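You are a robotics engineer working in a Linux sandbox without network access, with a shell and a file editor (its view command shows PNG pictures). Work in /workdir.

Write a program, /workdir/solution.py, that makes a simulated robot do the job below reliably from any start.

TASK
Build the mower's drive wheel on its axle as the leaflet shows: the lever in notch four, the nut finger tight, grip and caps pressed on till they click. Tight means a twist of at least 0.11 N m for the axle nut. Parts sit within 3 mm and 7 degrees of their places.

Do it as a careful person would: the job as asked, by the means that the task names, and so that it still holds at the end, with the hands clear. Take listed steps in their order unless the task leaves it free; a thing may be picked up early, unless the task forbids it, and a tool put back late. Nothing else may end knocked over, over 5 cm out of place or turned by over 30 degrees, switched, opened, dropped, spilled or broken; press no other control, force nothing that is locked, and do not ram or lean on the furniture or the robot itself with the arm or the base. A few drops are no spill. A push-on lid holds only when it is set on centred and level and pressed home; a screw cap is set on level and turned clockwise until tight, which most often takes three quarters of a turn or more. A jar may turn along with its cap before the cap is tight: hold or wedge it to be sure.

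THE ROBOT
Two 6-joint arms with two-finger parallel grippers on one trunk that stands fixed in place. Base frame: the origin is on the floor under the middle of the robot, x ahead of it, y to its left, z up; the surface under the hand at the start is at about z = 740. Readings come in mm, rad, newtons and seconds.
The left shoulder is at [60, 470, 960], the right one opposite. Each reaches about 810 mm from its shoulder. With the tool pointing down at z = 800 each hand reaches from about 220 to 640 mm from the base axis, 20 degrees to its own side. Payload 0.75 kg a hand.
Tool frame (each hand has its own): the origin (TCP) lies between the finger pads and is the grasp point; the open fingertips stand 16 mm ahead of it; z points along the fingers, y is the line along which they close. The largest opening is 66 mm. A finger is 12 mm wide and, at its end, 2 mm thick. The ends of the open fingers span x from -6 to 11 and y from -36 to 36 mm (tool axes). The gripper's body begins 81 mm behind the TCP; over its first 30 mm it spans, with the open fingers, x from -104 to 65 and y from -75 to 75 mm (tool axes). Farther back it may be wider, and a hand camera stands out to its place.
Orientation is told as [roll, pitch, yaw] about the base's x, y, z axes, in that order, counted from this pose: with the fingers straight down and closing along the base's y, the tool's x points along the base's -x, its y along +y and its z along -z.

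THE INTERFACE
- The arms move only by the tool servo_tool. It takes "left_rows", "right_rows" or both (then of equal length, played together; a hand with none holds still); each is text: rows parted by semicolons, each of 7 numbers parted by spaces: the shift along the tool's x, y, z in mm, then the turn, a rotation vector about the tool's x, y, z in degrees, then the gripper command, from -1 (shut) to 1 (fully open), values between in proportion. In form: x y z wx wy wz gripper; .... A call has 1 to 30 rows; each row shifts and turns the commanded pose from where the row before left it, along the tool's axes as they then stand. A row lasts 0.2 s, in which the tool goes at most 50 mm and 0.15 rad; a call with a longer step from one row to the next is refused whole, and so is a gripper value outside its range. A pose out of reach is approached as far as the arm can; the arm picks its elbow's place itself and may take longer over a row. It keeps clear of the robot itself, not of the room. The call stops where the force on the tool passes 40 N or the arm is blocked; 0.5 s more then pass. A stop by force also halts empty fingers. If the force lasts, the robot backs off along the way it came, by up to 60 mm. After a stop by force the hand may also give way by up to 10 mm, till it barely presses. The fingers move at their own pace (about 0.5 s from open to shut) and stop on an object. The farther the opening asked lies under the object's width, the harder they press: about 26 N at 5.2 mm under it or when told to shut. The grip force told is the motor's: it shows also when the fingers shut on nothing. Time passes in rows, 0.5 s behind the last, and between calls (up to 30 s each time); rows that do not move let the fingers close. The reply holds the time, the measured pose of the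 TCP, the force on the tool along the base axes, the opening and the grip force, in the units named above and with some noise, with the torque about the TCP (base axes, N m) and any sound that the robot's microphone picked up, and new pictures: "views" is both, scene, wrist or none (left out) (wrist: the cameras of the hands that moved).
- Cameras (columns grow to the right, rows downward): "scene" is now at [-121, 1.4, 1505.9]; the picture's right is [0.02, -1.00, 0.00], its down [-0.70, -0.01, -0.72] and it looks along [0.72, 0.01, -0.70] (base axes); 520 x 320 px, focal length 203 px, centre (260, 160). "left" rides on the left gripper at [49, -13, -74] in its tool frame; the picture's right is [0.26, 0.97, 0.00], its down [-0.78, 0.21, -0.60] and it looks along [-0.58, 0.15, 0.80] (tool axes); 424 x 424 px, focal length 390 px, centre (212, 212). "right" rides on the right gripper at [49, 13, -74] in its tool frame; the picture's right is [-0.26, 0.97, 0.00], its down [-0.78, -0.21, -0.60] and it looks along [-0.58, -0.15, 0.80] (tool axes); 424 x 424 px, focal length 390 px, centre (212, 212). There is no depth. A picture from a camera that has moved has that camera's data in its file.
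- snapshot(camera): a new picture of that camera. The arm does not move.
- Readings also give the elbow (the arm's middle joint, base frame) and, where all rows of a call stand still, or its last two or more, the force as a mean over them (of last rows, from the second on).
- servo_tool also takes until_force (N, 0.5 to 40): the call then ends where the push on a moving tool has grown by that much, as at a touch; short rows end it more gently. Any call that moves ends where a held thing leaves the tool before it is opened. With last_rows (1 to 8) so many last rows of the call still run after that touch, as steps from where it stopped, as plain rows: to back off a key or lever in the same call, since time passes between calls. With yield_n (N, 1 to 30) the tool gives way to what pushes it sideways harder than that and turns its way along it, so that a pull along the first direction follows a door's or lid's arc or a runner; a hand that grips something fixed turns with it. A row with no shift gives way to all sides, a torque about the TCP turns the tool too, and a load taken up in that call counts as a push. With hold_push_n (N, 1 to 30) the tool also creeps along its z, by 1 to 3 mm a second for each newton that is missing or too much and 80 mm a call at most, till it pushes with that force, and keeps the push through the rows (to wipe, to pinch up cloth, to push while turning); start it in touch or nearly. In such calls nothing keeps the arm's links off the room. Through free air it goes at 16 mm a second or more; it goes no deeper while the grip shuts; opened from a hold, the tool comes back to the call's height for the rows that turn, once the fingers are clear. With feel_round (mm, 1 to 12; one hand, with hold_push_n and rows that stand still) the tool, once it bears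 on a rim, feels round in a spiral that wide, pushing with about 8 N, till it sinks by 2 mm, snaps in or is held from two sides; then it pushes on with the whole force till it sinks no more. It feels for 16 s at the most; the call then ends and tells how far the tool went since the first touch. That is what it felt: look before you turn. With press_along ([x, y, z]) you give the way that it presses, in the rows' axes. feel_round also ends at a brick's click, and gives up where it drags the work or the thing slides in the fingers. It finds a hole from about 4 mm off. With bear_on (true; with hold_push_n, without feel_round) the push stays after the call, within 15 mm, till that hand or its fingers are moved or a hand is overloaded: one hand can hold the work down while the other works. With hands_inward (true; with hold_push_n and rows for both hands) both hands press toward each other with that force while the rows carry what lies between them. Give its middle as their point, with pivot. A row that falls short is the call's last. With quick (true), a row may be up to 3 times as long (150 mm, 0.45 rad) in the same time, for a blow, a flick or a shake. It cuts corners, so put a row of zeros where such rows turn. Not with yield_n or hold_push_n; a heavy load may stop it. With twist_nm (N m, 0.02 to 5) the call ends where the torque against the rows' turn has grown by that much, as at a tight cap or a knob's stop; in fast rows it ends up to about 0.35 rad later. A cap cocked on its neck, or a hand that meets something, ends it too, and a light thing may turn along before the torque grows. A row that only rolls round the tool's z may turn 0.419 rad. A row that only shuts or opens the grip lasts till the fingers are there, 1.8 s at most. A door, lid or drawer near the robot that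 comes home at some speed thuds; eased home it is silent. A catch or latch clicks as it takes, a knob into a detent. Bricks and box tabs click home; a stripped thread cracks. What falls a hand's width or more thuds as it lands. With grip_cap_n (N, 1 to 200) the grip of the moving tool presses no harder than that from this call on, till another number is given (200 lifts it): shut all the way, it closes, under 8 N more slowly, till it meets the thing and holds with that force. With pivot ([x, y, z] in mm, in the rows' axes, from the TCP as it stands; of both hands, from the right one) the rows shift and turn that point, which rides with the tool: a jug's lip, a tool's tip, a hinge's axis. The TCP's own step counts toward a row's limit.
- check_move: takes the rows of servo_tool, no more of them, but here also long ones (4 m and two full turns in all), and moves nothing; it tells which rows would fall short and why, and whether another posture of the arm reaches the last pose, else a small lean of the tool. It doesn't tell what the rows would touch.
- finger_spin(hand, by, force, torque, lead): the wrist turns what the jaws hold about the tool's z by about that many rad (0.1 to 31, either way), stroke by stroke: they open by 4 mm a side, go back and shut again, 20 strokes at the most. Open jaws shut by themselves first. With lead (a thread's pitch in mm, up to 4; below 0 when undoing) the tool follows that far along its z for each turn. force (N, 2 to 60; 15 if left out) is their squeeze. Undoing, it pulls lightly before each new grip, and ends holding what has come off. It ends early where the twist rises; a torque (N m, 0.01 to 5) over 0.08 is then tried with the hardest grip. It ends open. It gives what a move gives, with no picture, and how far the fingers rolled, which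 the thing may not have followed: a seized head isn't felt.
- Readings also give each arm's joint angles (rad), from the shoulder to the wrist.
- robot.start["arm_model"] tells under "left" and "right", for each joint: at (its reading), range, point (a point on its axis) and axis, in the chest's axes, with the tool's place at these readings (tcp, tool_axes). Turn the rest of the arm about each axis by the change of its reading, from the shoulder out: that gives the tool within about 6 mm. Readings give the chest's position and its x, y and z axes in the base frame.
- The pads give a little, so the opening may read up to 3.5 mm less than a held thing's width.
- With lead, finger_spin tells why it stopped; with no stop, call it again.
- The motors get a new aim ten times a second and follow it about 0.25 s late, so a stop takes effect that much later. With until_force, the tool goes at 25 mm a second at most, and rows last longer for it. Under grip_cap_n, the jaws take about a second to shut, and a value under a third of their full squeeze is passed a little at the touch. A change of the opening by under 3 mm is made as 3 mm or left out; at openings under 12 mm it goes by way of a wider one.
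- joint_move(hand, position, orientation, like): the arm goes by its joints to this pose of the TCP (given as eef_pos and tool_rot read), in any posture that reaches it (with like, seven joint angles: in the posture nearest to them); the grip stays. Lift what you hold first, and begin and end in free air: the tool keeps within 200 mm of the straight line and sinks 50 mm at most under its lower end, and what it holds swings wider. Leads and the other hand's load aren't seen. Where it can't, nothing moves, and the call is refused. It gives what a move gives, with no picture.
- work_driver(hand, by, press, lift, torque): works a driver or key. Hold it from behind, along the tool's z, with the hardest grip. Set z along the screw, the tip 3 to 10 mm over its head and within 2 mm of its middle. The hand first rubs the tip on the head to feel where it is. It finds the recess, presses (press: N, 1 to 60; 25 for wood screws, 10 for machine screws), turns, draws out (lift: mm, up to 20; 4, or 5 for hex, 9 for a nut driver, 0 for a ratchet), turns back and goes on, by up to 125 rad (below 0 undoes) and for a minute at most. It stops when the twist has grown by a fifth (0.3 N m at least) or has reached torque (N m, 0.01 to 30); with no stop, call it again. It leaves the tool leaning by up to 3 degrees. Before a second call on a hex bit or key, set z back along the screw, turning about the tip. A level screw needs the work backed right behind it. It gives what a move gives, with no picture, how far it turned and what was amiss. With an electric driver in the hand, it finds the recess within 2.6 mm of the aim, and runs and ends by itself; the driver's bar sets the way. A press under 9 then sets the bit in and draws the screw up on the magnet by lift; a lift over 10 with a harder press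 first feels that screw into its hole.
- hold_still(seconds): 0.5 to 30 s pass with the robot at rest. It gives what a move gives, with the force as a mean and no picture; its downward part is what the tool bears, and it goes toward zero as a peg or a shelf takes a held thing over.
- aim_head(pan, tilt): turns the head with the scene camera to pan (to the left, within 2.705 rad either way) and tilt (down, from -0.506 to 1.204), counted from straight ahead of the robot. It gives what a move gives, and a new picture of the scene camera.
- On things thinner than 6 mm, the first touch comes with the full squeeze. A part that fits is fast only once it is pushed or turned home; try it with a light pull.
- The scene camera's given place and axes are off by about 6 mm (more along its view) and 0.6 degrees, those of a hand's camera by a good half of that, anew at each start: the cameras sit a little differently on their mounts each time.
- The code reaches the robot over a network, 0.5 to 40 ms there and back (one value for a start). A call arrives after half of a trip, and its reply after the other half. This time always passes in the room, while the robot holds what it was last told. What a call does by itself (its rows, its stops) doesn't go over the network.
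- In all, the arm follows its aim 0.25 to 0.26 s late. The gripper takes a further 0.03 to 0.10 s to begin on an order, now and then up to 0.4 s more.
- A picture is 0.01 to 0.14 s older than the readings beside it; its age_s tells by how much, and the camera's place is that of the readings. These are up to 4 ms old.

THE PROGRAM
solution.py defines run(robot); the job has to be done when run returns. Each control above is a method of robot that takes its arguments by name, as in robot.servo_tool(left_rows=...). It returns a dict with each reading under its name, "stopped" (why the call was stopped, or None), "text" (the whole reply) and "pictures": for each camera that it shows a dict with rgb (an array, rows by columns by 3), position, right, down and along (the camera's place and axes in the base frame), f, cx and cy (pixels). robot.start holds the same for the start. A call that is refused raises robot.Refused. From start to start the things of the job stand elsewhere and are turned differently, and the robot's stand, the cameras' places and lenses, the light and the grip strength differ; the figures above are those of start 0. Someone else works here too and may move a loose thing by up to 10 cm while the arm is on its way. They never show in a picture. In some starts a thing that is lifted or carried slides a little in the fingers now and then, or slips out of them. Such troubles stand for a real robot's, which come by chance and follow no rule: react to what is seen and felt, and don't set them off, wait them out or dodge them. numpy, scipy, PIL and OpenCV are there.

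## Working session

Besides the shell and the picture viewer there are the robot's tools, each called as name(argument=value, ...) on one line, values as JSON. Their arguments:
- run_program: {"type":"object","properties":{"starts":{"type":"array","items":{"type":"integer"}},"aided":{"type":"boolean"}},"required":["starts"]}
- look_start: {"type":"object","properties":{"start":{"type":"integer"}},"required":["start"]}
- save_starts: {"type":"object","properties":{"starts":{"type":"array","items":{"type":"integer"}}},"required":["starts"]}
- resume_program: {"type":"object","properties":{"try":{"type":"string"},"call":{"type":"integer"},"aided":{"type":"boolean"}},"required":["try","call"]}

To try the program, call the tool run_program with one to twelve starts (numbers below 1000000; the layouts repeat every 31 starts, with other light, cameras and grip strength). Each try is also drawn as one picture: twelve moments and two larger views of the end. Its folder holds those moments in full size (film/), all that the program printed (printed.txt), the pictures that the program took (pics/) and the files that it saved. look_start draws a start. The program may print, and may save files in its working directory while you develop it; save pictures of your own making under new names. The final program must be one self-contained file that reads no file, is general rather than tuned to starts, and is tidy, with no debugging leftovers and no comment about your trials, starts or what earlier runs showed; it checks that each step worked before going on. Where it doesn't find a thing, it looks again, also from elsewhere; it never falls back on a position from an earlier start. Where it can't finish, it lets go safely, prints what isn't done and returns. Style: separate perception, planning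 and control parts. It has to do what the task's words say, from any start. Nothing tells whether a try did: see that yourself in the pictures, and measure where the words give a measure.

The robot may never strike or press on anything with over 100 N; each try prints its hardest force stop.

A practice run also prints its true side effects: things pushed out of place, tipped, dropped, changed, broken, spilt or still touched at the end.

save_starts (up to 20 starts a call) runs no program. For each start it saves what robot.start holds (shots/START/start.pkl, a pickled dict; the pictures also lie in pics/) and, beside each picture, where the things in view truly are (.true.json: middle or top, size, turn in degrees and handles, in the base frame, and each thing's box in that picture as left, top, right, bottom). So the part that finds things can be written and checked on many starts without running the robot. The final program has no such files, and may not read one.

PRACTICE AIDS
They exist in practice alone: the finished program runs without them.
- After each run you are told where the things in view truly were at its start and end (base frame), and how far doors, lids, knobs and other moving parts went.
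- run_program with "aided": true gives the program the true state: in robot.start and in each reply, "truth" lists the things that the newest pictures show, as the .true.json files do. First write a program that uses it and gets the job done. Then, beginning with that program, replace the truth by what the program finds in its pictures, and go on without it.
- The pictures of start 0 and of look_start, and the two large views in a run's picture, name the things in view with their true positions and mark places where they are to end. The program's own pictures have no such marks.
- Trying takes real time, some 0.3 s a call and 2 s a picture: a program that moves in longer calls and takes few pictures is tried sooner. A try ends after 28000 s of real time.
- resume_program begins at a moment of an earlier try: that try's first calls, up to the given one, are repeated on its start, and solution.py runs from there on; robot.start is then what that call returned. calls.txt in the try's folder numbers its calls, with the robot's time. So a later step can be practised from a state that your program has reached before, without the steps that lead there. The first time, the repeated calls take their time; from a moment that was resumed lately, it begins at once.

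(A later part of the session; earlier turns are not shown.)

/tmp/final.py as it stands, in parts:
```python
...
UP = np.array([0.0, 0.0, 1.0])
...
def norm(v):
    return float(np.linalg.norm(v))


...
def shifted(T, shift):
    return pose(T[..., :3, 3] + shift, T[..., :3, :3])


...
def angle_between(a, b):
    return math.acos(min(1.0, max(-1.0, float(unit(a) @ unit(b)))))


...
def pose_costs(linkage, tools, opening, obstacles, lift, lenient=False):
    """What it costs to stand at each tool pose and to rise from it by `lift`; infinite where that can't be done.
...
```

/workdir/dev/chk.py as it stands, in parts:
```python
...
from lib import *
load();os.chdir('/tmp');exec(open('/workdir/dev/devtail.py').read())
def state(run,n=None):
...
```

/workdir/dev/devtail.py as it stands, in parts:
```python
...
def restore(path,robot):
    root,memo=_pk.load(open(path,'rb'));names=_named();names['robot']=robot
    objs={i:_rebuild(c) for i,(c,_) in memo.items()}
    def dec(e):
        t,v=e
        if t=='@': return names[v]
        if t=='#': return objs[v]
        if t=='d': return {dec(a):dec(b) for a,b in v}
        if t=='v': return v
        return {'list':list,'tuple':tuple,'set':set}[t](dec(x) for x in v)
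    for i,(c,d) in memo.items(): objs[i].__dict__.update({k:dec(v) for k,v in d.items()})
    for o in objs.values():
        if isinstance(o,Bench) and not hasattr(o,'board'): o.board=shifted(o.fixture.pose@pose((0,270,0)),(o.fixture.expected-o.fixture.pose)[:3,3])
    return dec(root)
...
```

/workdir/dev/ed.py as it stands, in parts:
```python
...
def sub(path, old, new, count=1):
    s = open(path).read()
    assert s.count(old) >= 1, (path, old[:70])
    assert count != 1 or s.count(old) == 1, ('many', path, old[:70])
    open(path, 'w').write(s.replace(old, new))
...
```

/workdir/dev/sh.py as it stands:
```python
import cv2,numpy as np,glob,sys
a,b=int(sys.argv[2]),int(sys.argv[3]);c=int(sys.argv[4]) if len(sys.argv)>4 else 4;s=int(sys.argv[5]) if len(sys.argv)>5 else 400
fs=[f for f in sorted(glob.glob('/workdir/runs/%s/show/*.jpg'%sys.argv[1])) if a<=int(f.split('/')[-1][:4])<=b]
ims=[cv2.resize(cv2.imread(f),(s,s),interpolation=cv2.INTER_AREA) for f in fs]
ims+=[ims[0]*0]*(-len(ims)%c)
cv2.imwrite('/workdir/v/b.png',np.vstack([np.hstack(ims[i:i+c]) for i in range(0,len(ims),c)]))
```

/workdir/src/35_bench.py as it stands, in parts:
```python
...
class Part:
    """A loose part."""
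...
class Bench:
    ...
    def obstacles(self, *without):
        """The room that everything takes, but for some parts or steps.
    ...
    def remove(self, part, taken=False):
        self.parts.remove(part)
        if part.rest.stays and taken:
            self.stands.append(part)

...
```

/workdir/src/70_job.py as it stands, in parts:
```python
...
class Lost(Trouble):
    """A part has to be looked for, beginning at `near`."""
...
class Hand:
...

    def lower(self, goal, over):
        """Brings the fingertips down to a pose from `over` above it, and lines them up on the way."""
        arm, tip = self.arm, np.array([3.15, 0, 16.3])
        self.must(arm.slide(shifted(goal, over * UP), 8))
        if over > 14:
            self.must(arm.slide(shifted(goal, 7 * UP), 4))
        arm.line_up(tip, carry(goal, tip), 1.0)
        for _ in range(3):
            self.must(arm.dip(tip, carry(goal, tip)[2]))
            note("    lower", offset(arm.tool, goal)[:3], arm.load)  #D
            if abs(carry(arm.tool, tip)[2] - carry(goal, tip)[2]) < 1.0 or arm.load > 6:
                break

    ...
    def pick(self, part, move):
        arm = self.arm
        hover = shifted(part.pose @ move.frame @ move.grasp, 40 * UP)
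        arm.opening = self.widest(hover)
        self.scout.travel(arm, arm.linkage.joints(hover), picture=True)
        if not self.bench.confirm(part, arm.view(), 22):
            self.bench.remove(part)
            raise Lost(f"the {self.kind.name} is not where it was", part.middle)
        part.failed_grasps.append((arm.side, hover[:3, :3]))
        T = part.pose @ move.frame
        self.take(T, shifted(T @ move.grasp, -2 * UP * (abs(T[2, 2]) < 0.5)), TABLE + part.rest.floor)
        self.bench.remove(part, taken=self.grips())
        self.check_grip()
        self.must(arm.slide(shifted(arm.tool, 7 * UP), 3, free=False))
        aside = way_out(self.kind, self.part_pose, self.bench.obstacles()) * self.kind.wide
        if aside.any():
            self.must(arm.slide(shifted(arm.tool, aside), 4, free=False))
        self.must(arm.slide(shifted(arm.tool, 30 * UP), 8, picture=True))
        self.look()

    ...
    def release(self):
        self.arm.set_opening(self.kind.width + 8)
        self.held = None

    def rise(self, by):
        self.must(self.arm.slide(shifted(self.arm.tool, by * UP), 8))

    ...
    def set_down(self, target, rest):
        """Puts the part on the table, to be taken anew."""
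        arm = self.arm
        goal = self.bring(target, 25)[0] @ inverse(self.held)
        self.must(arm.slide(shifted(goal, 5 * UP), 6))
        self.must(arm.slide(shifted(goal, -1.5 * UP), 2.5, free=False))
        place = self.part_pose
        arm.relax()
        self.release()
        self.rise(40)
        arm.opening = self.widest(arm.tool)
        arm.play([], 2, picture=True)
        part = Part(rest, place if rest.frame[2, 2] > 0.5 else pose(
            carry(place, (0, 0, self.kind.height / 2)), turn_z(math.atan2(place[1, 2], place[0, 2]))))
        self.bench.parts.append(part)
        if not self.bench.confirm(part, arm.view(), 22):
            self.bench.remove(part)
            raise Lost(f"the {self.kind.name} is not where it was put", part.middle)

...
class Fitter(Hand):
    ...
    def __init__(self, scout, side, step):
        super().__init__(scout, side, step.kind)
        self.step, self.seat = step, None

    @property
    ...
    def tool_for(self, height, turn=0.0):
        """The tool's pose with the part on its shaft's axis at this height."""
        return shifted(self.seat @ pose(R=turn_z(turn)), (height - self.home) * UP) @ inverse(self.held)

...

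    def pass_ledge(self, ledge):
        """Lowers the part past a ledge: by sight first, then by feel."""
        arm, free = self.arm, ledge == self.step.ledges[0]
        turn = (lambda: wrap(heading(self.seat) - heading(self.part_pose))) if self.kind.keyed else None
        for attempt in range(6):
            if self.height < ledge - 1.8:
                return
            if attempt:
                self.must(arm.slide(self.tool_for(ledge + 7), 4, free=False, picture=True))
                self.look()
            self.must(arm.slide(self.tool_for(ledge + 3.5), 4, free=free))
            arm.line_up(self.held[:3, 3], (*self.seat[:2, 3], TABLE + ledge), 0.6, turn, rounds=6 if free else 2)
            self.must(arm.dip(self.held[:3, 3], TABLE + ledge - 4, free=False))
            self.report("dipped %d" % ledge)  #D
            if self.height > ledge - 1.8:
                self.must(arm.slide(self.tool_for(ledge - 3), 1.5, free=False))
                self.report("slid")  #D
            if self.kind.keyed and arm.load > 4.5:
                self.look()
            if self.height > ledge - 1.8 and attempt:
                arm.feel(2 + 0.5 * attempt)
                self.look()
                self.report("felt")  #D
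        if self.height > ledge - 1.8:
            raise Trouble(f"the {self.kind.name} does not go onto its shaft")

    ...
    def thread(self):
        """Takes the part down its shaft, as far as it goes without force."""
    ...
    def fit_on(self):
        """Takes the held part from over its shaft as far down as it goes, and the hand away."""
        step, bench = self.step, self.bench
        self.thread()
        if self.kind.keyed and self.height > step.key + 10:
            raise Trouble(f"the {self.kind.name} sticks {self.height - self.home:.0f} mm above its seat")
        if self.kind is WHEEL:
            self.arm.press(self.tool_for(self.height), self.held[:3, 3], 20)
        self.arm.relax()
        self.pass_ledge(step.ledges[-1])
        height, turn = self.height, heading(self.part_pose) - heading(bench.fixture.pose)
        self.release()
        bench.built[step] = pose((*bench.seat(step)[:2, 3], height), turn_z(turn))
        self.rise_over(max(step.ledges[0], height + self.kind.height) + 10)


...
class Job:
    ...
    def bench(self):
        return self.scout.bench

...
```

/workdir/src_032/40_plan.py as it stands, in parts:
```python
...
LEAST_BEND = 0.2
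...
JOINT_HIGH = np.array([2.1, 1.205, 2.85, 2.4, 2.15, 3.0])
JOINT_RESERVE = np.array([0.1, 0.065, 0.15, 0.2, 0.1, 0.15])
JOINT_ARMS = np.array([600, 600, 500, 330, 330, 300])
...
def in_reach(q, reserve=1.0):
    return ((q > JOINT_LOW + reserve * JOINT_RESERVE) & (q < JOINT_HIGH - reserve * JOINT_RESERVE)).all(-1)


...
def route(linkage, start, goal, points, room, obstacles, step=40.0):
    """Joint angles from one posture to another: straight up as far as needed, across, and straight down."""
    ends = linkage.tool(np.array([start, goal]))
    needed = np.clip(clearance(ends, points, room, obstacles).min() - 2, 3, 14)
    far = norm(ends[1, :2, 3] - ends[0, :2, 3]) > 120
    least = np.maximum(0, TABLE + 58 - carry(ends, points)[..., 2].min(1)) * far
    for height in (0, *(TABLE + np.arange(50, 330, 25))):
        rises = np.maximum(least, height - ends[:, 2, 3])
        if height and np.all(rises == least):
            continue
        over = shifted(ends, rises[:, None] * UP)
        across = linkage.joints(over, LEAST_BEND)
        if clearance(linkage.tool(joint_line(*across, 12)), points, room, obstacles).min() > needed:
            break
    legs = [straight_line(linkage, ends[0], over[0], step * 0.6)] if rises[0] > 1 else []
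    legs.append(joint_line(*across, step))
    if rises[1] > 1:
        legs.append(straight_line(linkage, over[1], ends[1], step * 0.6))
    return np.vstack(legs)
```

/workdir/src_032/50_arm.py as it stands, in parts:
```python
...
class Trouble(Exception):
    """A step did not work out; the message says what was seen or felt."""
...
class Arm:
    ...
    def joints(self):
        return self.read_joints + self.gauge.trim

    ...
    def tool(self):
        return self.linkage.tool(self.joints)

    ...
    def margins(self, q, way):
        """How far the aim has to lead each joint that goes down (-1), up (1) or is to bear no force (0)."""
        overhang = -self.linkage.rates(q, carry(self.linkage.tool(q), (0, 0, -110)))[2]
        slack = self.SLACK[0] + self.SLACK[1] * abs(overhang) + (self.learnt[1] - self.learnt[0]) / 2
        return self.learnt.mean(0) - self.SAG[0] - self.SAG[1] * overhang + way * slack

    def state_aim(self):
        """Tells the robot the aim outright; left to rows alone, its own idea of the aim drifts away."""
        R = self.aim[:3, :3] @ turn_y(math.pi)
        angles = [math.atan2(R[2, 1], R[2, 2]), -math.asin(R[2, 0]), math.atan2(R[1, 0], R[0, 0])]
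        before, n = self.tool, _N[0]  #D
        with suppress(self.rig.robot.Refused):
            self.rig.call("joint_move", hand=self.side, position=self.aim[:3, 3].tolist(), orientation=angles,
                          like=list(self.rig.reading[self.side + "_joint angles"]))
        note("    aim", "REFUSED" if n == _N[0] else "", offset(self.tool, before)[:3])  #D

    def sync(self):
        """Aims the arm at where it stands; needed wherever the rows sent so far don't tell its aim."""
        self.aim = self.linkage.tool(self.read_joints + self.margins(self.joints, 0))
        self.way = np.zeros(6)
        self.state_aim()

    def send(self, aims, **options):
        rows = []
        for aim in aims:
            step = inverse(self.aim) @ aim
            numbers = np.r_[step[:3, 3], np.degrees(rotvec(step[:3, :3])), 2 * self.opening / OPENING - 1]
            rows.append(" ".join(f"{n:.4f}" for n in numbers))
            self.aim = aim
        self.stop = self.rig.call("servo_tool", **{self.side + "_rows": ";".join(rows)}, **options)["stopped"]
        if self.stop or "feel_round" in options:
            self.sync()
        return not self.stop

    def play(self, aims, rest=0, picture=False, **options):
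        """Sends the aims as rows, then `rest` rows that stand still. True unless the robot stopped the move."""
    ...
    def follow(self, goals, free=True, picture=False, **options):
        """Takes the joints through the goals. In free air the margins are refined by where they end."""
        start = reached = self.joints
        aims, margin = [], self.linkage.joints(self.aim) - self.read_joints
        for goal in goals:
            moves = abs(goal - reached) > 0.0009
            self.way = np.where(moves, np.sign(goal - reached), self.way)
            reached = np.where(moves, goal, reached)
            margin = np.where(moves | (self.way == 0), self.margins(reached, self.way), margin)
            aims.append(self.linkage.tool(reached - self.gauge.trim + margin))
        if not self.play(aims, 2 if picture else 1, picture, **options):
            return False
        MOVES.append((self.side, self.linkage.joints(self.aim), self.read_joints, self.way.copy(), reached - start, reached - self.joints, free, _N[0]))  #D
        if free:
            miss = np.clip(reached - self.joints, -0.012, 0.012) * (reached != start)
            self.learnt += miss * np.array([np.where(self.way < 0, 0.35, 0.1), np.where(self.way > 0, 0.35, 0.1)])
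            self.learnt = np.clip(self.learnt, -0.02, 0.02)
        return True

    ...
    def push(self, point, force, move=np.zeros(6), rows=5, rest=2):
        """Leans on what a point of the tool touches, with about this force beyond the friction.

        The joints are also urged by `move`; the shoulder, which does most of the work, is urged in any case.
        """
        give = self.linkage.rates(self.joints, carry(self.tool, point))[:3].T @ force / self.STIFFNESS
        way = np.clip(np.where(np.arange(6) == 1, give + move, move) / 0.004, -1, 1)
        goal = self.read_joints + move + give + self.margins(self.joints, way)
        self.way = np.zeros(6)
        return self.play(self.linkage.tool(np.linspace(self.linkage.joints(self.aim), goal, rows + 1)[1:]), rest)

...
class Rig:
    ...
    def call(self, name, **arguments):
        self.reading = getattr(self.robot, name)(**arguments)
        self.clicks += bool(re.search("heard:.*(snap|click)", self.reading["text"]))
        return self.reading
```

```bash
cd /workdir && cp -r src src_041 && python3 - <<'E'
exec(open('/workdir/dev/ed.py').read())
sub('src/40_plan.py','''JOINT_RESERVE = np''','''JOINT_ENDS = np.array([3.04, 1.217, 3.09, 3.04, 2.19, 3.04])
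JOINT_RESERVE = np''')
sub('src/40_plan.py','''        across = linkage.joints(over, LEAST_BEND)
''','''        across = np.minimum(linkage.joints(over, LEAST_BEND), JOINT_ENDS)
''')
sub('src/50_arm.py','''    def state_aim(self):''','''    def aim_for(self, q):
        """The aim that takes the joints to these readings, or as near as they go."""
        return self.linkage.tool(np.minimum(q, JOINT_ENDS))

    def state_aim(self):''')
sub('src/50_arm.py','''self.aim = self.linkage.tool(self.read_joints + self.margins(self.joints, 0))''','''self.aim = self.aim_for(self.read_joints + self.margins(self.joints, 0))''')
sub('src/50_arm.py','''        self.stop = self.rig.call("servo_tool", **{self.side + "_rows": ";".join(rows)}, **options)["stopped"]
''','''        reply = self.rig.call("servo_tool", **{self.side + "_rows": ";".join(rows)}, **options)
        self.stop = reply["stopped"] or ("out of reach" if "out of reach" in reply["text"] else None)
''')
sub('src/50_arm.py','''aims.append(self.linkage.tool(reached - self.gauge.trim + margin))''','''aims.append(self.aim_for(reached - self.gauge.trim + margin))''')
sub('src/50_arm.py','''return self.play(self.linkage.tool(np.linspace(''','''return self.play(self.aim_for(np.linspace(''')
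sub('src/70_job.py','''                return
            if attempt:
''','''                return
            if not in_reach(arm.linkage.joints(self.tool_for(ledge)), -0.4):
                raise Trouble(f"the {self.kind.name} sits askew in the fingers")
            if attempt:
''')
E
./final.sh /tmp/final.py; python3 dev/names.py /tmp/final.py; awk 'length>125{print FILENAME":"FNR": "length}' /tmp/final.py; for r in 168 158 161; do echo == $r; grep PRINT runs/041_start$r/notes.txt | cut -c1-160; done
```

```text
3032 /tmp/final.py
unused globals ['run']
unused methods []
/tmp/final.py:1672: 131
/tmp/final.py:2393: 126
/tmp/final.py:2553: 130
/tmp/final.py:2641: 135
== 168
 430 PRINT the bronze washer does not go onto its shaft
 433 PRINT there is nowhere to put the bronze washer
 436 PRINT there is nowhere to put the bronze washer
 440 PRINT there is nowhere to put the bronze washer
 998 PRINT The wheel is built.
== 158
 636 PRINT the steel washer is not where it was
 652 PRINT the steel washer is not where it was
 668 PRINT the steel washer is not where it was
 886 PRINT The wheel is built.
== 161
 361 PRINT the spacer sleeve is not in the fingers, which stand at 0 mm
 432 PRINT the pinion gear is not in the fingers, which stand at 0 mm
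 678 PRINT the steel washer is not in the fingers, which stand at 12 mm
 696 PRINT the steel washer stands 5 mm above its seat
 722 PRINT the steel washer does not show on its shaft
 929 PRINT The wheel is built.
```

```bash
cd /workdir && awk '$1>=375 && $1<=470' runs/041_start168/notes.txt | grep -v "aim \|line up" | cut -c1-170 | head -70
```

```text
 375   held 0.58 208 22.1 [-0.7 -0.2 -0.9  3.4 36.9 -0.4]
 380   dipped 51 62.2 [ 5.   3.8 28.   0.3 -2.4  1.4] [ 1.9  2.4 11.7] 22.1 698.1
 381       true 62.0 tilt 2 yaw -21.0
 382   slid 62.1 [ 5.1  4.4 27.9  0.9 -1.8  1.1] [ 3.1  3.2 11.4] 21.9 701.3
 383       true 62.0 tilt 2 yaw -22.0
 386   held 0.67 207 22.1 [-0.  -0.1 -0.1  0.1 -0.4 -0.1]
 386   felt 60.1 [ 3.8 14.1 25.9  1.8 -1.1 -0.9] [ 0.5  1.6 -0.4] 22.1 718.2
 387       true 60.0 tilt 2 yaw -24.0
 388   held 0.7 205 21.9 [-0.1 -0.   0.3 -0.1 -0.7  0. ]
 392   dipped 51 61.7 [ 3.4  4.1 27.5  0.2 -1.3  1. ] [ 2.   2.9 12.3] 21.9 726.9
 393       true 62.0 tilt 1 yaw -22.0
 394   slid 60.8 [ 5.2  5.4 26.6  1.1 -1.6  0.1] [2.9 3.5 8.7] 22.1 730.1
 395       true 61.0 tilt 1 yaw -23.0
 398   held 0.68 196 22.1 [-0.2 -0.   0.3  0.   0.3 -0. ]
 398   felt 56.4 [ 7.6 11.6 22.2  0.8 -0.3  1.9] [ 0.5  0.5 -1.1] 22.1 748.4
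 399       true 57.0 tilt 1 yaw -21.0
 400   held 0.7 205 22.1 [ 0.   0.  -0.1  0.1  0.4 -0. ]
 402   dipped 51 62.9 [ 4.2  4.4 28.7  0.9 -1.5  0.6] [ 2.3  2.  14.2] 21.9 754.8
 403       true 64.0 tilt 1 yaw -22.0
 404   slid 62.0 [ 5.5  5.4 27.8  1.5 -1.5 -0.1] [ 3.6  4.4 11.1] 21.9 758.2
 405       true 63.0 tilt 1 yaw -23.0
 408   held 0.65 198 22.1 [-0.  -0.   0.1  0.1 -0.1 -0. ]
 408   felt 56.9 [ 4.7 14.3 22.7  1.5 -0.   2.2] [ 0.7  0.4 -1. ] 22.1 774.5
 409       true 58.0 tilt 1 yaw -21.0
 410   held 0.68 205 21.9 [ 0.1 -0.  -0.2 -0.2 -0.1  0.1]
 413   dipped 51 62.9 [ 3.   3.3 28.7  0.2 -1.8  1.8] [ 1.7  1.9 13.7] 21.9 782.0
 414       true 63.0 tilt 1 yaw -21.0
 415   slid 62.2 [ 5.   5.1 28.   1.6 -1.5  0.2] [ 0.9  2.3 10.2] 22.1 785.2
 416       true 63.0 tilt 1 yaw -23.0
 417 STOP  it sank and bears again, or is held from two sides
 419   held 0.67 205 22.1 [-0.1 -0.   0.1 -0.  -0.1  0. ]
 419   felt 60.4 [ 3.3  6.  26.2  1.2 -1.3  3. ] [ 0.  -0.4 -0.6] 22.1 791.9
 420       true 61.0 tilt 1 yaw -20.0
 421   held 0.7 205 22.1 [-0.1  0.   0.   0.1  0.1 -0.1]
 423   dipped 51 63.0 [ 4.4  4.2 28.8  0.9 -1.5  0.7] [ 1.6  2.  13.3] 21.9 798.3
 424       true 63.0 tilt 1 yaw -22.0
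 425   slid 63.0 [ 4.5  4.4 28.8  1.2 -1.3  0.5] [ 2.5  3.4 12.6] 22.1 801.7
 426       true 63.0 tilt 1 yaw -22.0
 429   held 0.71 205 22.1 [ 0.1 -0.  -0.1 -0.1 -0.2  0.1]
 429   felt 59.5 [ 6.2  5.2 25.3  2.   0.2  1.4] [1.  1.5 0. ] 22.1 820.0
 430       true 60.0 tilt 1 yaw -21.0
 430 PRINT the bronze washer does not go onto its shaft
 433   held 0.7 205 22.1 [-0.1  0.   0.  -0.1  0.1  0. ]
 433 PRINT there is nowhere to put the bronze washer
 436   held 0.7 205 22.1 [ 0.  0. -0.  0.  0. -0.]
 436 PRINT there is nowhere to put the bronze washer
 440   held 0.7 205 22.1 [ 0.1 -0.  -0.1 -0.1 -0.1  0. ]
 440 PRINT there is nowhere to put the bronze washer
 457   hunt 1 of 1 left (0, 1085)
 461   closer bronze washer [1. 0.] [316.5  64.8] 0.81 0.9
 461   hunt 1 of 1 left (0, 1082)
 465   closer bronze washer [1. 0.] [315.6  63.2] 0.9 0.65
 465   hunt 1 of 1 left (0, 1082)
 465   rivals [(np.float64(0.82), 0.9, 1, 0.0, 316.0, 63.0), (np.float64(0.79), 0.81, 1, 0.0, 317.0, 65.0), (np.float64(0.73), 0.65, 1, 0.0, 316.0, 65.0), (np.float64(0.7
 465   found bronze washer 0.9 [1. 0.] [315.6  63.2 743. ] 0
 465 bronze washer right cost 0.3 lean 7.0 via None
 467   confirm 0.83 0.83 [-0.4  0.3  0. ]
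```

```bash
cd /workdir && awk '$1>=628 && $1<=700' runs/041_start158/notes.txt | grep -v "aim \|line up" | cut -c1-220 | head -60; echo; awk '$1>=660 && $1<=760' runs/041_start161/notes.txt | grep -v "aim \|line up" | cut -c1-170 | head -70
```

```text
 628     press 25 [ 1.6  0.3 78.6] [ 0.3 -0.3  0.2] [-0.2 -1.5 34.9] 33.82 2
 628   tamped 69.87338031382274 70.0
 634   fixture 0.77 451 [-0.2  0.1  0.9  0.1 -0.2  0. ]
 634   built ball bearing 0.76 0.76 177 [ 0.1 -0.3 -1.1  1.2  1.8  0. ]
 634    TRUTH [450.0, -165.0, 814.0] yaw 135.0 tilt 0 z 70.0
 634 CHECKPOINT steel washer
 634 steel washer right cost 4.6 lean -48.0 via None
 636   confirm 0.35 0.33 [-1.3 -0.8  0. ]
 636 PRINT the steel washer is not where it was
 642   hunt 1 of 1 left (0, 1189)
 646   closer steel washer [ 1. 14.] [305.3 205.1] 0.69 0.82
 646   hunt 1 of 1 left (0, 1185)
 648   closer steel washer [ 1. 14.] [308.3 205.9] 0.82 0.84
 648   hunt 1 of 1 left (0, 1185)
 648   rivals [(np.float64(0.83), 0.84, 1, 0.0, 308.0, 205.0), (np.float64(0.83), 0.82, 1, 0.0, 308.0, 206.0), (np.float64(0.78), 0.69, 1, 0.0, 305.0, 205.0), (np.float64(0.61), 0.61, 1, 0.0, 309.0, 215.0), (np.float64(0
 648   found steel washer 0.84 [ 1. 14.] [308.1 205.5 756.3] 0
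 648 steel washer right cost 4.6 lean -48.0 via None
 652   confirm 0.27 0.0 [-1.6 -0.7  0. ]
 652 PRINT the steel washer is not where it was
 658   hunt 1 of 1 left (0, 1187)
 662   closer steel washer [ 1. 14.] [305.4 205.6] 0.68 0.82
 662   hunt 1 of 1 left (0, 1184)
 664   closer steel washer [ 1. 14.] [308.  205.9] 0.82 0.83
 664   hunt 1 of 1 left (0, 1184)
 664   rivals [(np.float64(0.83), 0.83, 1, 0.0, 308.0, 206.0), (np.float64(0.82), 0.82, 1, 0.0, 308.0, 206.0), (np.float64(0.82), 0.81, 1, 0.0, 308.0, 206.0), (np.float64(0.78), 0.68, 1, 0.0, 305.0, 206.0), (np.float64(0
 664   found steel washer 0.83 [ 1. 14.] [308.  206.1 756.3] 0
 664 steel washer right cost 4.6 lean -48.0 via None
 668   confirm 0.33 0.0 [-1.2  0.   0.1]
 668 PRINT the steel washer is not where it was
 673   hunt 1 of 1 left (0, 1189)
 677   closer steel washer [ 1. 14.] [305.9 205.1] 0.69 0.82
 677   hunt 1 of 1 left (0, 1185)
 679   closer steel washer [ 1. 14.] [307.8 206.2] 0.82 0.83
 679   hunt 1 of 1 left (0, 1185)
 679   rivals [(np.float64(0.83), 0.83, 1, 0.0, 308.0, 206.0), (np.float64(0.83), 0.83, 1, 0.0, 308.0, 205.0), (np.float64(0.83), 0.82, 1, 0.0, 308.0, 206.0), (np.float64(0.78), 0.69, 1, 0.0, 306.0, 205.0), (np.float64(0
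 679   found steel washer 0.83 [ 1. 14.] [307.9 205.4 756.3] 0
 679 steel washer right cost 4.6 lean -48.0 via None
 683   confirm 0.45 0.45 [-0.8 -0.3  0.1]
 687     lower [-0.6  1.9  2.7] 1.6
 688     lower [-0.3  0.5 -0.7] 2.3
 689   shut steel washer 20.7 off [-0.2 -0.  -1.3 -0.4  0.3  0.5]
 691   held 0.59 211 20.7 [-0.7 -0.  -1.1  0.4 -0.3 -0.5]
 694   held 0.67 212 20.7 [ 0.1  0.1 -0.2  0.  -0.  -0. ]
 694   fixture 0.61 304 [-0.1  0.2  1.   0.2 -0.   0. ]

 661   dipped 95 96.4 [-0.8  0.3 15.5 -0.1  0.1  0.1] [ 2.  -1.8  1.8] 20.5 1185.6
 662       true 96.0 tilt 1 yaw 50.0
 663   slid 96.8 [ 0.  -1.  15.9 -0.4 -0.3  0. ] [-2.9  2.8  0.6] 20.5 1187.3
 664       true 96.0 tilt 1 yaw 50.0
 665   held 0.85 169 20.5 [-0.  -0.   0.   0.  -0.1  0. ]
 673   dipped 95 96.7 [ 1.5 -0.4 15.8 -0.   0.1  0. ] [1.8 0.1 0.6] 20.5 1199.5
 674       true 97.0 tilt 1 yaw 50.0
 675   slid 94.5 [ 0.1  0.2 13.6 -0.   0.1 -0.1] [ 5.1 -7.1 -1.3] 20.5 1201.2
 676       true 94.0 tilt 1 yaw 50.0
 678 PRINT the steel washer is not in the fingers, which stand at 12 mm
 686   fixture 0.77 424 [-0.1 -0.3  0.7  0.1 -0.1  0. ]
 686   built steel washer 0.5 0.5 79 [  0.7  -0.9   2.2 -46.5  -1.4   1.4]
 686    TRUTH [408.0, -121.0, 826.0] yaw 59.0 tilt 61 z 74.0
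 688   fixture 0.81 432 [-0.1  0.4  0.8 -0.2 -0.1  0. ]
 688   built steel washer 0.51 0.51 115 [-0.1 -0.   7.9 -1.7 -3.5  0.1]
 688    TRUTH [408.0, -121.0, 826.0] yaw 59.0 tilt 61 z 74.0
 690   fixture 0.78 428 [ 0.6  0.7  0.4 -0.1  0.1  0. ]
 690   built steel washer 0.48 0.48 105 [-0.1  0.   2.3 -1.2  0.7  0. ]
 690    TRUTH [408.0, -121.0, 826.0] yaw 59.0 tilt 61 z 74.0
 692   fixture 0.78 427 [ 0.9  0.5  0.6 -0.2  0.1  0. ]
 692   built steel washer 0.47 0.47 102 [-0.  -0.1  2.1 -0.7  0.4  0. ]
 692    TRUTH [408.0, -121.0, 826.0] yaw 59.0 tilt 61 z 74.0
 694   fixture 0.82 418 [-0.   0.6  0.8 -0.2 -0.1  0. ]
 694   built steel washer 0.45 0.25 101 [0.2 0.2 1.  0.4 1.6 0. ]
 694    TRUTH [408.0, -121.0, 826.0] yaw 59.0 tilt 61 z 74.0
 696   fixture 0.8 598 [-0.5  0.2  0.6  0.1 -0.2  0.1]
 696   built steel washer 0.6 0.6 66 [ -0.3  -0.6   4.5 -45.1   0.2  -0.5]
 696    TRUTH [408.0, -121.0, 826.0] yaw 59.0 tilt 61 z 74.0
 696 PRINT the steel washer stands 5 mm above its seat
 698   fixture 0.74 336 [ 0.1  0.2  0.8 -0.1 -0.1  0. ]
 705   tamp [1.8 0.3 6.3] 7.2 14.1 right lean 0
 706     press 6 [ 0.9 -0.3 93.3] [ 0.1 -0.1 -0.3] [1.3 0.2 7.7] 7.89 2
 707     press 12 [ 0.8 -0.5 92.8] [-0.  -0.2  0.1] [-1.5 -1.4 16.1] 15.7 2
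 708     press 18 [ 0.5 -0.4 92.4] [-0.1 -0.1  0.1] [-1.7 -3.1 20.7] 20.66 2
 709     press 24 [-0.8 -3.5 83.3] [-0.7  0.4  0.1] [ 1.1  0.7 17.9] 22.03 2
 710     press 25 [-1.7 -1.5 78.7] [-0.3  0.3  0.1] [-3.3 -2.9 33.9] 34.29 2
 711 STOP  the force on the tool passed its limit at 42 N (the readings are from after the stop)
 712     press 26 [-2.  -2.  79.1] [-0.4  0.3  0.1] [-1.1 -0.7  0.4] 0.4 2
 712   tamped 76.83869961398773 80.0
 718   fixture 0.81 420 [-0.1  0.2  1.  -0.1 -0.1  0. ]
 718   built steel washer 0.5 0.3 101 [ 0.   0.1  1.2  0.8  1.9 -0.1]
 718    TRUTH [430.0, -128.0, 805.0] yaw -8.0 tilt 0 z 63.0
 720   fixture 0.77 418 [ 0.4  0.7  0.6 -0.2  0.   0. ]
 720   built steel washer 0.46 0.26 104 [-0.2 -0.   1.8  0.1 -0.3 -0. ]
 720    TRUTH [430.0, -128.0, 805.0] yaw -8.0 tilt 0 z 63.0
 722   fixture 0.83 483 [-0.5  0.7  0.6 -0.1  0.   0. ]
 722   built steel washer 0.48 0.28 68 [ 0.   0.  -0.1  1.   0.9 -0. ]
 722    TRUTH [430.0, -128.0, 805.0] yaw -8.0 tilt 0 z 63.0
 722 PRINT the steel washer does not show on its shaft
 724   fixture 0.79 433 [ 0.   0.7  0.8 -0.2  0.   0. ]
 724   built steel washer 0.45 0.45 101 [ 0.   0.   2.2 -1.2 -0.9  0. ]
 724    TRUTH [430.0, -128.0, 805.0] yaw -8.0 tilt 0 z 63.0
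 726   fixture 0.82 495 [-0.4  0.2  0.7 -0.1 -0.1  0. ]
 726   built steel washer 0.56 0.36 81 [ 0.1  0.1  1.   0.5  1.9 -0. ]
 726    TRUTH [430.0, -128.0, 805.0] yaw -8.0 tilt 0 z 63.0
 728   fixture 0.74 428 [ 0.  -0.4  0.9  0.1 -0.1 -0. ]
 728   built steel washer 0.46 0.26 101 [ 0.1  0.   1.  -2.5  1.4  0. ]
 728    TRUTH [430.0, -128.0, 805.0] yaw -8.0 tilt 0 z 63.0
 728   hunt 1 of 1 left (0, 1258)
 728   hunt 1 of 1 left (0, 1232)
 728   hunt 1 of 1 left (0, 1219)
 730   closer steel washer [ 1. 63.] [ 426.3 -126.4] 0.72 0.6
 730   hunt 1 of 1 left (0, 1171)
 732   closer steel washer [ 1. 63.] [ 426.3 -126.4] 0.72 0.76
 732   hunt 1 of 1 left (0, 1171)
 732   rivals [(np.float64(0.7), 0.76, 1, 63.3, 426.0, -127.0), (np.float64(0.69), 0.72, 1, 63.3, 426.0, -126.0), (np.float64(0.69), 0.71, 1, 63.3, 426.0, -127.0), (np.fl
 732   found steel washer 0.76 [ 1. 63.] [ 426.3 -127.4  805.3] 0
 732 steel washer right cost 14.8 lean 7.0 via None
 734   confirm 0.68 0.63 [-0.1  0.1 -0. ]
 741     lower [0.  0.2 0.1] 1.7
```

```bash
cd /workdir && cat src/35_bench.py; grep -n "SURE\b.*=\|DOUBTFUL.*=" src/*.py | head
```

```text
# ====================================================================== perception: what is where

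class Part:
    """A loose part."""

    def __init__(self, rest, T):
        self.kind, self.rest = rest.kind, rest
        self.mark = Mark(pose((*T[:2, 3], TABLE), turn_z(heading(T))))
        self.failed_grasps = []

    @property
    def pose(self):
        return self.mark.pose @ self.rest.frame

    @property
    def middle(self):
        return carry(self.mark.pose, self.rest.middle)

    @property
    def bulk(self):
        return [bulk.placed(self.mark.pose) for bulk in self.rest.bulk]


class Bench:
    """The fixture with what is built on it, the loose parts, and the stretch of table known to be there.

    `built` holds, for each step whose part is on its shaft, that part's pose in the fixture's frame.
    """

    CELL = 20.0

    def __init__(self, gauges, fixture, board):
        self.survey = Survey(gauges)
        self.fixture = Mark(fixture, weights(15, 15, 0.1, 0.0005, 0.0005, 0.1))
        self.board = board
        self.parts, self.stands, self.built = [], [], {}
        x, y = grid(np.arange(-210, 351, self.CELL), np.arange(-520, 521, self.CELL))
        cells = fixture[:3, 3] + np.c_[x, y, 0 * x]
        self.cells = cells[(np.min([bulk.gaps(cells) for bulk in self.obstacles()], axis=0) > 0) & (cells[:, 0] < 780)]
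        self.is_table = np.zeros(len(self.cells), bool)

    def obstacles(self, *without):
        """The room that everything takes, but for some parts or steps.

        The board was seen by the scene camera alone, and is as far off as the fixture was in that picture.
        """
        frame = self.fixture.pose
        board = shifted(self.board, (frame - self.fixture.expected)[:3, 3])
        bulks = OWN_STAND + [BOARD_BULK.placed(board)] + [bulk.placed(frame) for bulk in FIXTURE_BULK + OFF_LIMITS]
        bulks += [bulk.placed(frame @ T) for step, T in self.built.items() if step not in without
                  for bulk in step.kind.bulk]
        return bulks + [bulk for part in self.parts + self.stands if part not in without for bulk in part.bulk]

    def assembly(self, *without):
        """The built parts as bodies that may hide something."""
        return [(step.kind.shape, self.fixture.pose @ T) for step, T in self.built.items() if step not in without]

    def bodies(self, without=None):
        return [(FIXTURE, self.fixture.pose), *self.assembly(without),
                *((part.rest.shape, part.mark.pose) for part in self.parts if part is not without
                  and part.kind.height > 30)]

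    def missing(self):
        kinds = [step.kind for step in STEPS if step not in self.built]
        for part in self.parts:
            if part.kind in kinds:
                kinds.remove(part.kind)
        return kinds

    def seat(self, step):
        """A step's seat in the fixture's frame; the grip goes where the lever has truly come to lie."""
        if step.kind is GRIP:
            return pose((*carry(self.built[STEPS[0]], (LEVER_POST, 0, 0))[:2], step.seat[2, 3]))
        return step.seat

    def sight_fixture(self, view, at_work, in_hand=()):
        """The fixture's pose as this picture has it; once the wheel is home and hides it, the wheel tells."""
        wheel = [step for step in self.built if step.kind is WHEEL and step is not at_work]
        shape = Shape(*FIXTURE.solids, *(Placed(WHEEL.shape, self.built[step]) for step in wheel))
        fit = fit_edges(view, shape, self.fixture.pose, weights(0.5, 0.5, 0.3, 0.002, 0.002, 0.003),
                        bodies=[*self.assembly(*wheel), *in_hand])
        note("  fixture", round(fit.support, 2), fit.count, offset(fit.pose, self.fixture.pose) * (1, 1, 1, 57, 57, 57))  #D
        return fit.pose if fit.support > 0.5 and fit.count > 60 else self.fixture.pose

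    def note_table(self, view):
        self.is_table |= shows_table(view, self.cells)[0] & in_good_sight(view.camera, view, self.cells)

    def note(self, part, find):
        self.survey.add(find.view, part.mark, find.fit, min(80, 2 * part.kind.radius))

    def admit(self, find, others=()):
        part = Part(find.rest, find.fit.pose)
        self.parts.append(part)
        for other in {find, *others}:
            gap = offset(other.fit.pose, find.fit.pose)
            if other.rest is find.rest and norm(gap[:3]) < 5 and (abs(gap[5]) < 0.1 or not find.rest.period):
                self.note(part, other)
        self.is_table |= np.min([bulk.gaps(self.cells) for bulk in part.bulk], axis=0) < self.CELL
        return part

    def remove(self, part, taken=False):
        self.parts.remove(part)
        if part.rest.stays and taken:
            self.stands.append(part)

    def confirm(self, part, view, reach=8):
        """Whether the picture shows the part where it was; if so, the picture refines its place."""
        find = examine(view, part.rest, part.mark.pose, reach, self.bodies(part), least_share=0.2)
        note('  confirm', round(find.fit.support, 2), round(find.score, 2), offset(find.fit.pose, part.mark.pose)[:3])  #D
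        show(view, [(part.rest.shape, find.fit.pose)])  #D
        moved = offset(find.fit.pose, part.mark.pose)
        if find.score < np.interp(norm(moved[:3]), (2, 4), (FAINT, DOUBTFUL + 0.05)):
            return False
        if part.kind.keyed and abs(moved[5]) > 0.2:
            return False
        self.note(part, find)
        self.survey.solve()
        return True


def in_good_sight(camera, view, cells):
    """Which cells of the table a camera at this pose shows well, if its fingers stand as in `view`."""
    local = carry(inverse(camera), cells)
    depth, away = np.maximum(local[:, 2], 1), np.linalg.norm(local, axis=1)
    open_by = sample(view.openness, local[:, :2] / depth[:, None] * view.focal + view.centre)
    return (open_by > 18 * view.focal / depth) & (away < 430) & (camera[2, 3] - TABLE > 0.64 * away)


def fit_held(view, kind, expected, bodies=()):
    """The pose of a part in the fingers; it may have slid, or tipped about the line on which they close."""
    frame = block_diag(*[view.tool[:3, :3]] * 2)
    prior = frame @ weights(1.2, 0.6, 1.2, 0.015, 0.03, 0.015) @ frame.T
    pivot = view.tool @ pose((3, 0, 14))
    own_turn = np.r_[0, 0, 0, expected[:3, 2]]
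    if kind.period and kind is not NUT:
        prior -= 0.98 * np.outer(prior @ own_turn, prior @ own_turn) / (own_turn @ prior @ own_turn)
    best = fit_edges(view, kind.shape, expected, prior, bodies=bodies, reaches=(8, 5, 3, 2, 1.5))
    for enough, tips in ((SURE, [0, -8, 8, -18, 18, -30, 30]), (DOUBTFUL, [-42, 42, -54, 54, -66, 66, -80, 80])):
        for tip in np.radians(tips if best.support < enough else []):
            start = seek(view, kind.shape, pivot @ pose(R=turn_y(tip)) @ inverse(pivot) @ expected, 30, bodies)
            fit = fit_edges(view, kind.shape, start, prior / 9, bodies=bodies)
            if fit.support > best.support + 0.04:
                best = fit
    return best


def fit_built(view, kind, seat, highest, bodies):
    """The pose of a part that is on its shaft, anywhere from its seat up to `highest` above it, level or cocked."""
    turns = np.arange(4) * kind.period / 4 if kind.period and not kind.keyed else [0.0]
    rises, best = np.arange(0, highest + 1, 2.0), Fit(seat)
    level = [[shifted(seat, rise * UP) @ pose(R=turn_z(turn)) for turn in turns] for rise in rises]
    middle = pose(kind.height * UP * (0.9 if kind is WHEEL else 0.5))
    angles = [0.11] if kind.wide else [0.25] + [0.8] * kind.flat
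    tilts = [middle @ pose(R=rotation((*axis, 0))) @ inverse(middle) for angle in angles for axis in arc(angle, 0, 315, 8)]
    cocked = [[shifted(seat, rise * UP) @ tilt for tilt in tilts] for rise in rises[1::2]]
    for groups, spread, handicap in ((level, 0.4, 0), (cocked, 1.2, 0.07)):
        prior = weights(spread, spread, 3, 0.06, 0.06, 0.1)
        for starts in groups:
            if best.support > SURE + 0.08 - handicap:
                break
            for start in starts:
                fit = fit_edges(view, kind.shape, start, prior, bodies=bodies,
                                reaches=(9, 6, 3, 1.5) if kind.wide and handicap else (4, 2.5, 1.5))
                support = min(fit.support, fit.weakest + 0.25) - handicap if handicap else fit.support
                if support > best.support + 0.02:
                    best = replace(fit, support=support)
    return best


def fit_nut(view, T, bodies):
    """The pose of the nut, level on its thread at about T and turned any way."""
    fits = [fit_edges(view, NUT.shape, T @ pose(R=turn_z(turn)), weights(0.5, 0.5, 0.8, 0.003, 0.003, 0.2),
                      bodies=bodies) for turn in (0, FLAT / 3, -FLAT / 3)]
    return max(fits, key=lambda fit: fit.support)
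src/30_find.py:5:FAINT, DOUBTFUL, SURE = 0.33, 0.45, 0.62
```

```bash
cd /workdir && python3 dev/sh.py 041_start158 636 684 4 400 >/dev/null 2>&1; ls runs/041_start158/show | awk -F_ '$1>=634 && $1<=690'
```

```text
0634_124.jpg
0636_125.jpg
0646_126.jpg
0648_127.jpg
0652_128.jpg
0662_129.jpg
0664_130.jpg
0668_131.jpg
0677_132.jpg
0679_133.jpg
0683_134.jpg
```

View /workdir/v/b.png

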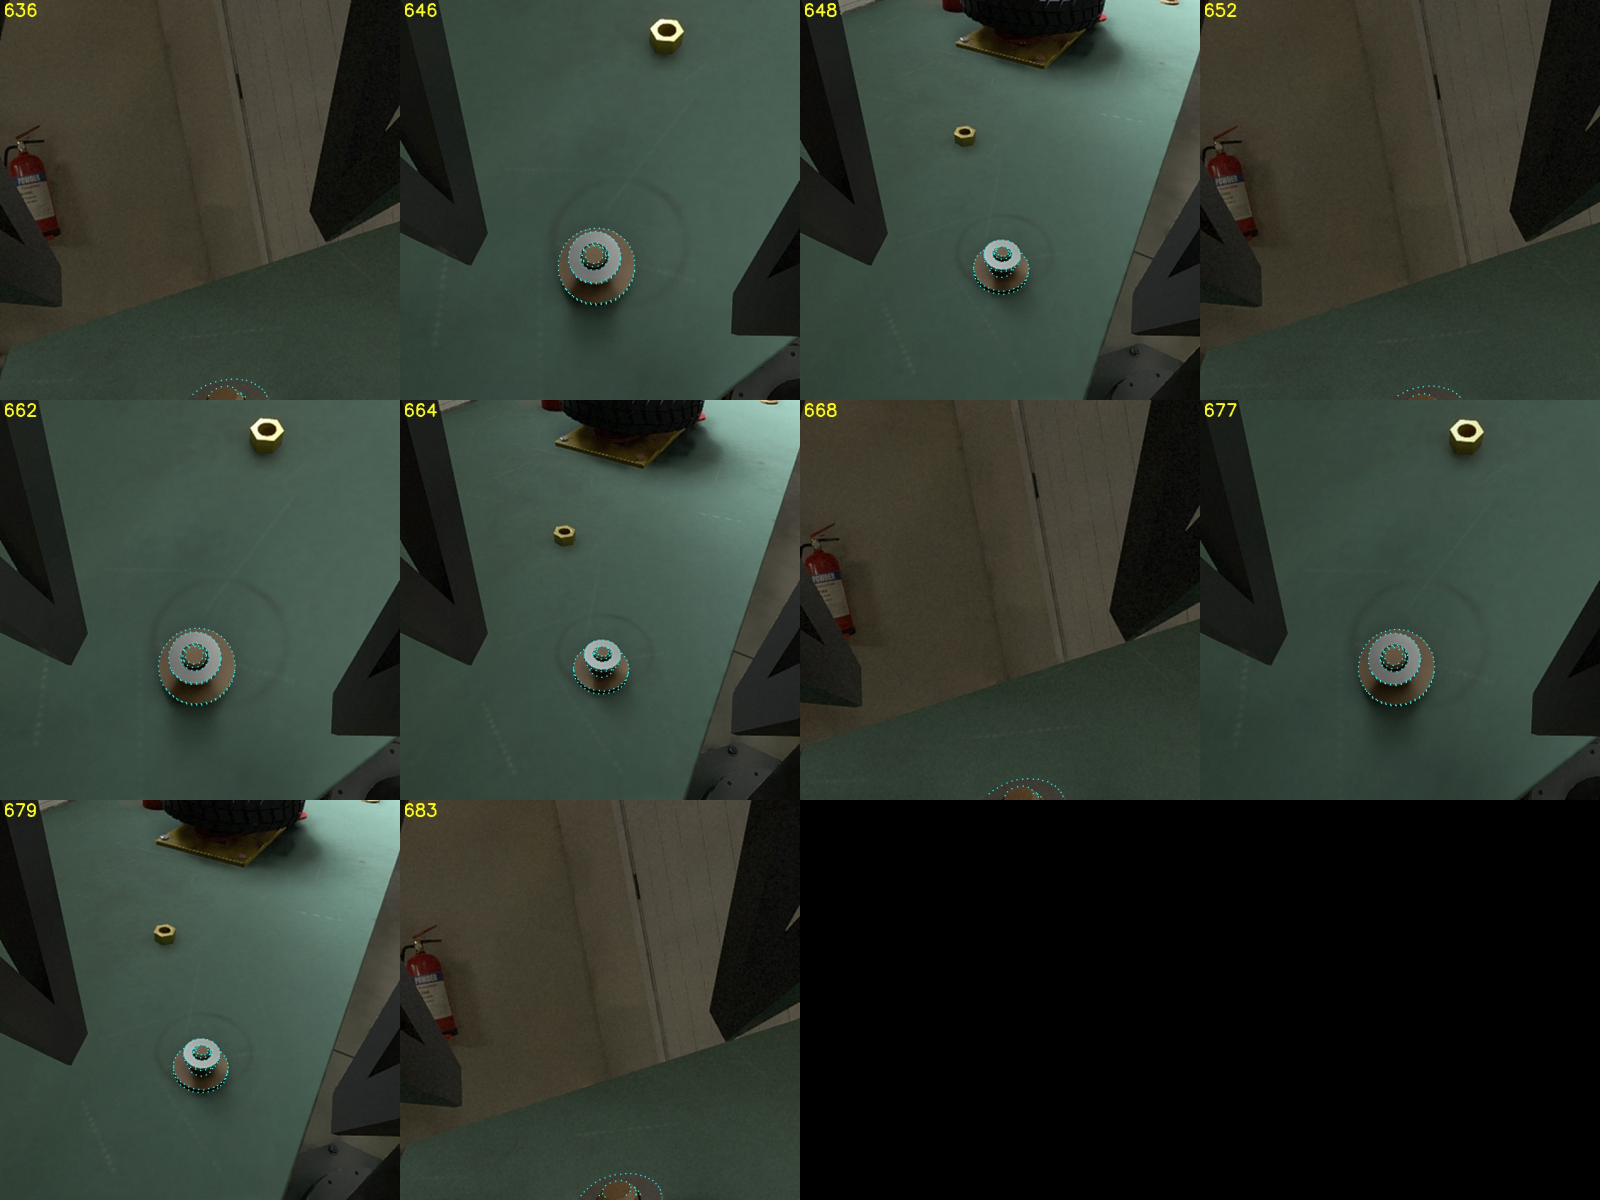

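```bash
cd /workdir && python3 - <<'E'
exec(open('/workdir/dev/ed.py').read())
sub('src/70_job.py','''    def lower(self, goal, over):''','''    def view_height(self, tool):
        """From how far over a grasp to look at the part: a hand that leans back looks past it from higher up."""
        return min(40, max(self.kind.height - self.kind.low + 12, np.interp(tool[2, 0], (-0.7, -0.25), (21, 40))))

    def lower(self, goal, over):''')
sub('src/70_job.py','''        arm = self.arm
        hover = shifted(part.pose @ move.frame @ move.grasp, 40 * UP)
''','''        arm, tool = self.arm, part.pose @ move.frame @ move.grasp
        hover = shifted(tool, self.view_height(tool) * UP)
''')
sub('src/70_job.py','''            self.bench.remove(part)
            raise Lost(f"the {self.kind.name} is not where it was", part.middle)
''','''            self.bench.remove(part)
            self.bench.vain_looks.append((part.middle, arm.side, hover[:3, :3]))
            raise Lost(f"the {self.kind.name} is not where it was", part.middle)
''')
sub('src/70_job.py','''        self.release()
        self.rise(40)
        arm.opening''','''        self.release()
        self.rise(self.view_height(arm.tool))
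        arm.opening''')
sub('src/35_bench.py','''        self.parts, self.stands, self.built = [], [], {}
''','''        self.parts, self.stands, self.built, self.vain_looks = [], [], {}, []
''')
sub('src/35_bench.py','''        part = Part(find.rest, find.fit.pose)
        self.parts.append(part)
''','''        part = Part(find.rest, find.fit.pose)
        part.failed_grasps = [(side, axes) for place, side, axes in self.vain_looks if norm(place - part.middle) < 8]
        self.parts.append(part)
''')
sub('src/35_bench.py','''that part's pose in the fixture's frame.
''','''that part's pose in the fixture's frame.
    `vain_looks` holds the places at which a hand, about to take a part, did not see it, with that hand's side and axes.
''')
sub('src/70_job.py','''            if not in_reach(arm.linkage.joints(self.tool_for(ledge)), -0.4):
                raise Trouble(f"the {self.kind.name} sits askew in the fingers")
''','''            self.check_room(ledge)
''')
sub('src/70_job.py','''        self.step, self.seat = step, None
''','''        self.step, self.seat, self.first_held = step, None, None
''')
sub('src/70_job.py','''    def pass_ledge(self, ledge):''','''    def check_room(self, height):
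        """A part that has swung round in the fingers asks for a pose of the hand that may be blocked or out of reach."""
        arm, tools = self.arm, self.tool_for(height)[None]
        if angle_between(self.held[:3, 2], self.first_held[:3, 2]) > 0.2:
            if np.isinf(pose_costs(arm.linkage, tools, arm.width, self.bench.obstacles(), 7, lenient=True)[0]):
                raise Trouble(f"the {self.kind.name} sits askew in the fingers")

    def pass_ledge(self, ledge):''')
sub('src/70_job.py','''        step, bench = self.step, self.bench
        self.thread()
''','''        step, bench, self.first_held = self.step, self.bench, self.held
        self.thread()
''')
sub('dev/devtail.py','''        if isinstance(o,Bench) and not hasattr(o,'board')''','''        if isinstance(o,Bench) and not hasattr(o,'vain_looks'): o.vain_looks=[]
        if isinstance(o,Bench) and not hasattr(o,'board')''')
E
./final.sh /tmp/final.py; python3 dev/names.py /tmp/final.py; awk 'length>122{print FNR": "length": "$0}' /tmp/final.py; grep -n "Kind(" src/14_things.py | cut -c1-170
```

```text
3045 /tmp/final.py
unused globals ['run']
unused methods []
498: 123:     Shape(Slab(np.vstack([arc(14.05, 40, 320, 17), arc(9.05, -90, 90, 9, (133.7, 0))]), 0, LEVER_THICKNESS, [(0, 0, 6.5)]),
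511: 124:     Shape(Turned([(4.4, 19), (4.4, 1.2), (5.6, 0), (10, 0), (11.05, 1.05), (11.05, 24), (7, 28.2), (0, 28.2)], faint=(0,))),
1433: 123:     tilts = [middle @ pose(R=rotation((*axis, 0))) @ inverse(middle) for angle in angles for axis in arc(angle, 0, 315, 8)]
1591: 124:     places = gauge.linkage.shoulder * (1, 1, 0) + np.c_[out * np.cos(bearing), out * np.sin(bearing), 0 * out + TABLE + 215]
1674: 131:         costs[good] = np.where(tight > 2.5 * reserve - 2.5, np.maximum(strain(low[good]), strain(high[good])) * 0.5 + 2 * lean ** 2
1675: 123:                                + 0.4 * slant ** 2 + np.maximum(0, 1 - wide / 10) + cramped + np.maximum(0, -tight), np.inf)
2153: 123:             pressed = self.push(point, asked * along, self.linkage.joints(lower, LEAST_BEND) - self.joints, rows=4, rest=3)
2319: 125:             doubtful = [find for find in chosen if (lost or search.standing(find) < SURE) and len(search.verdicts(find)) < 2]
2395: 126:             if opening > self.kind.width + 12 and clearance(tool[None], *hand_points(opening), self.bench.obstacles())[0] > 5:
2560: 130:                     self.scout.travel(arm, arm.linkage.joints(shifted(place @ plain, 60 * UP)), held_points(self.kind, self.held))
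2654: 135:         self.must(self.arm.follow(self.arm.linkage.joints(np.array(list(map(self.tool_for, heights, turns))), LEAST_BEND), free=False))
3005: 123:                 if step.tamp is not None and (drives > 1 or step.tight and not (step.clicks and self.rig.clicks > clicks)):
106:LEVER = Kind(
113:BUSHING = Kind("bronze bushing", ring(9.87, 6.17, 15.9, 0.7), 10, 16, 16, BRASS, width=20, low=8.5, reversible=True)
114:SHIELD = Kind(
119:GRIP = Kind(
123:BEARING = Kind(
127:BRONZE_WASHER = Kind("bronze washer", ring(11.85, 6.45, 2.9), 12, 3, 3, BRASS, width=24, low=-3.5, reversible=True)
128:SLEEVE = Kind("spacer sleeve", ring(8.4, 6.45, 19.7), 8.5, 20, 20, (0, 0.33, -0.1, 0.3), width=17, low=9, reversible=True)
129:GEAR = Kind(
134:PINION_CAP = Kind(
137:WHEEL = Kind(
142:STEEL_WASHER = Kind("steel washer", ring(10.75, 5.65, 2.25), 11, 2.3, 2, GREY, width=22, low=-4, reversible=True)
143:NUT = Kind("axle nut", Shape(Slab(arc(9.6, 0, 300, 6), 0, 9.8, [(0, 0, 5.25)])), 9.8, 10, 10, BRASS,
145:HUB_CAP = Kind(
```

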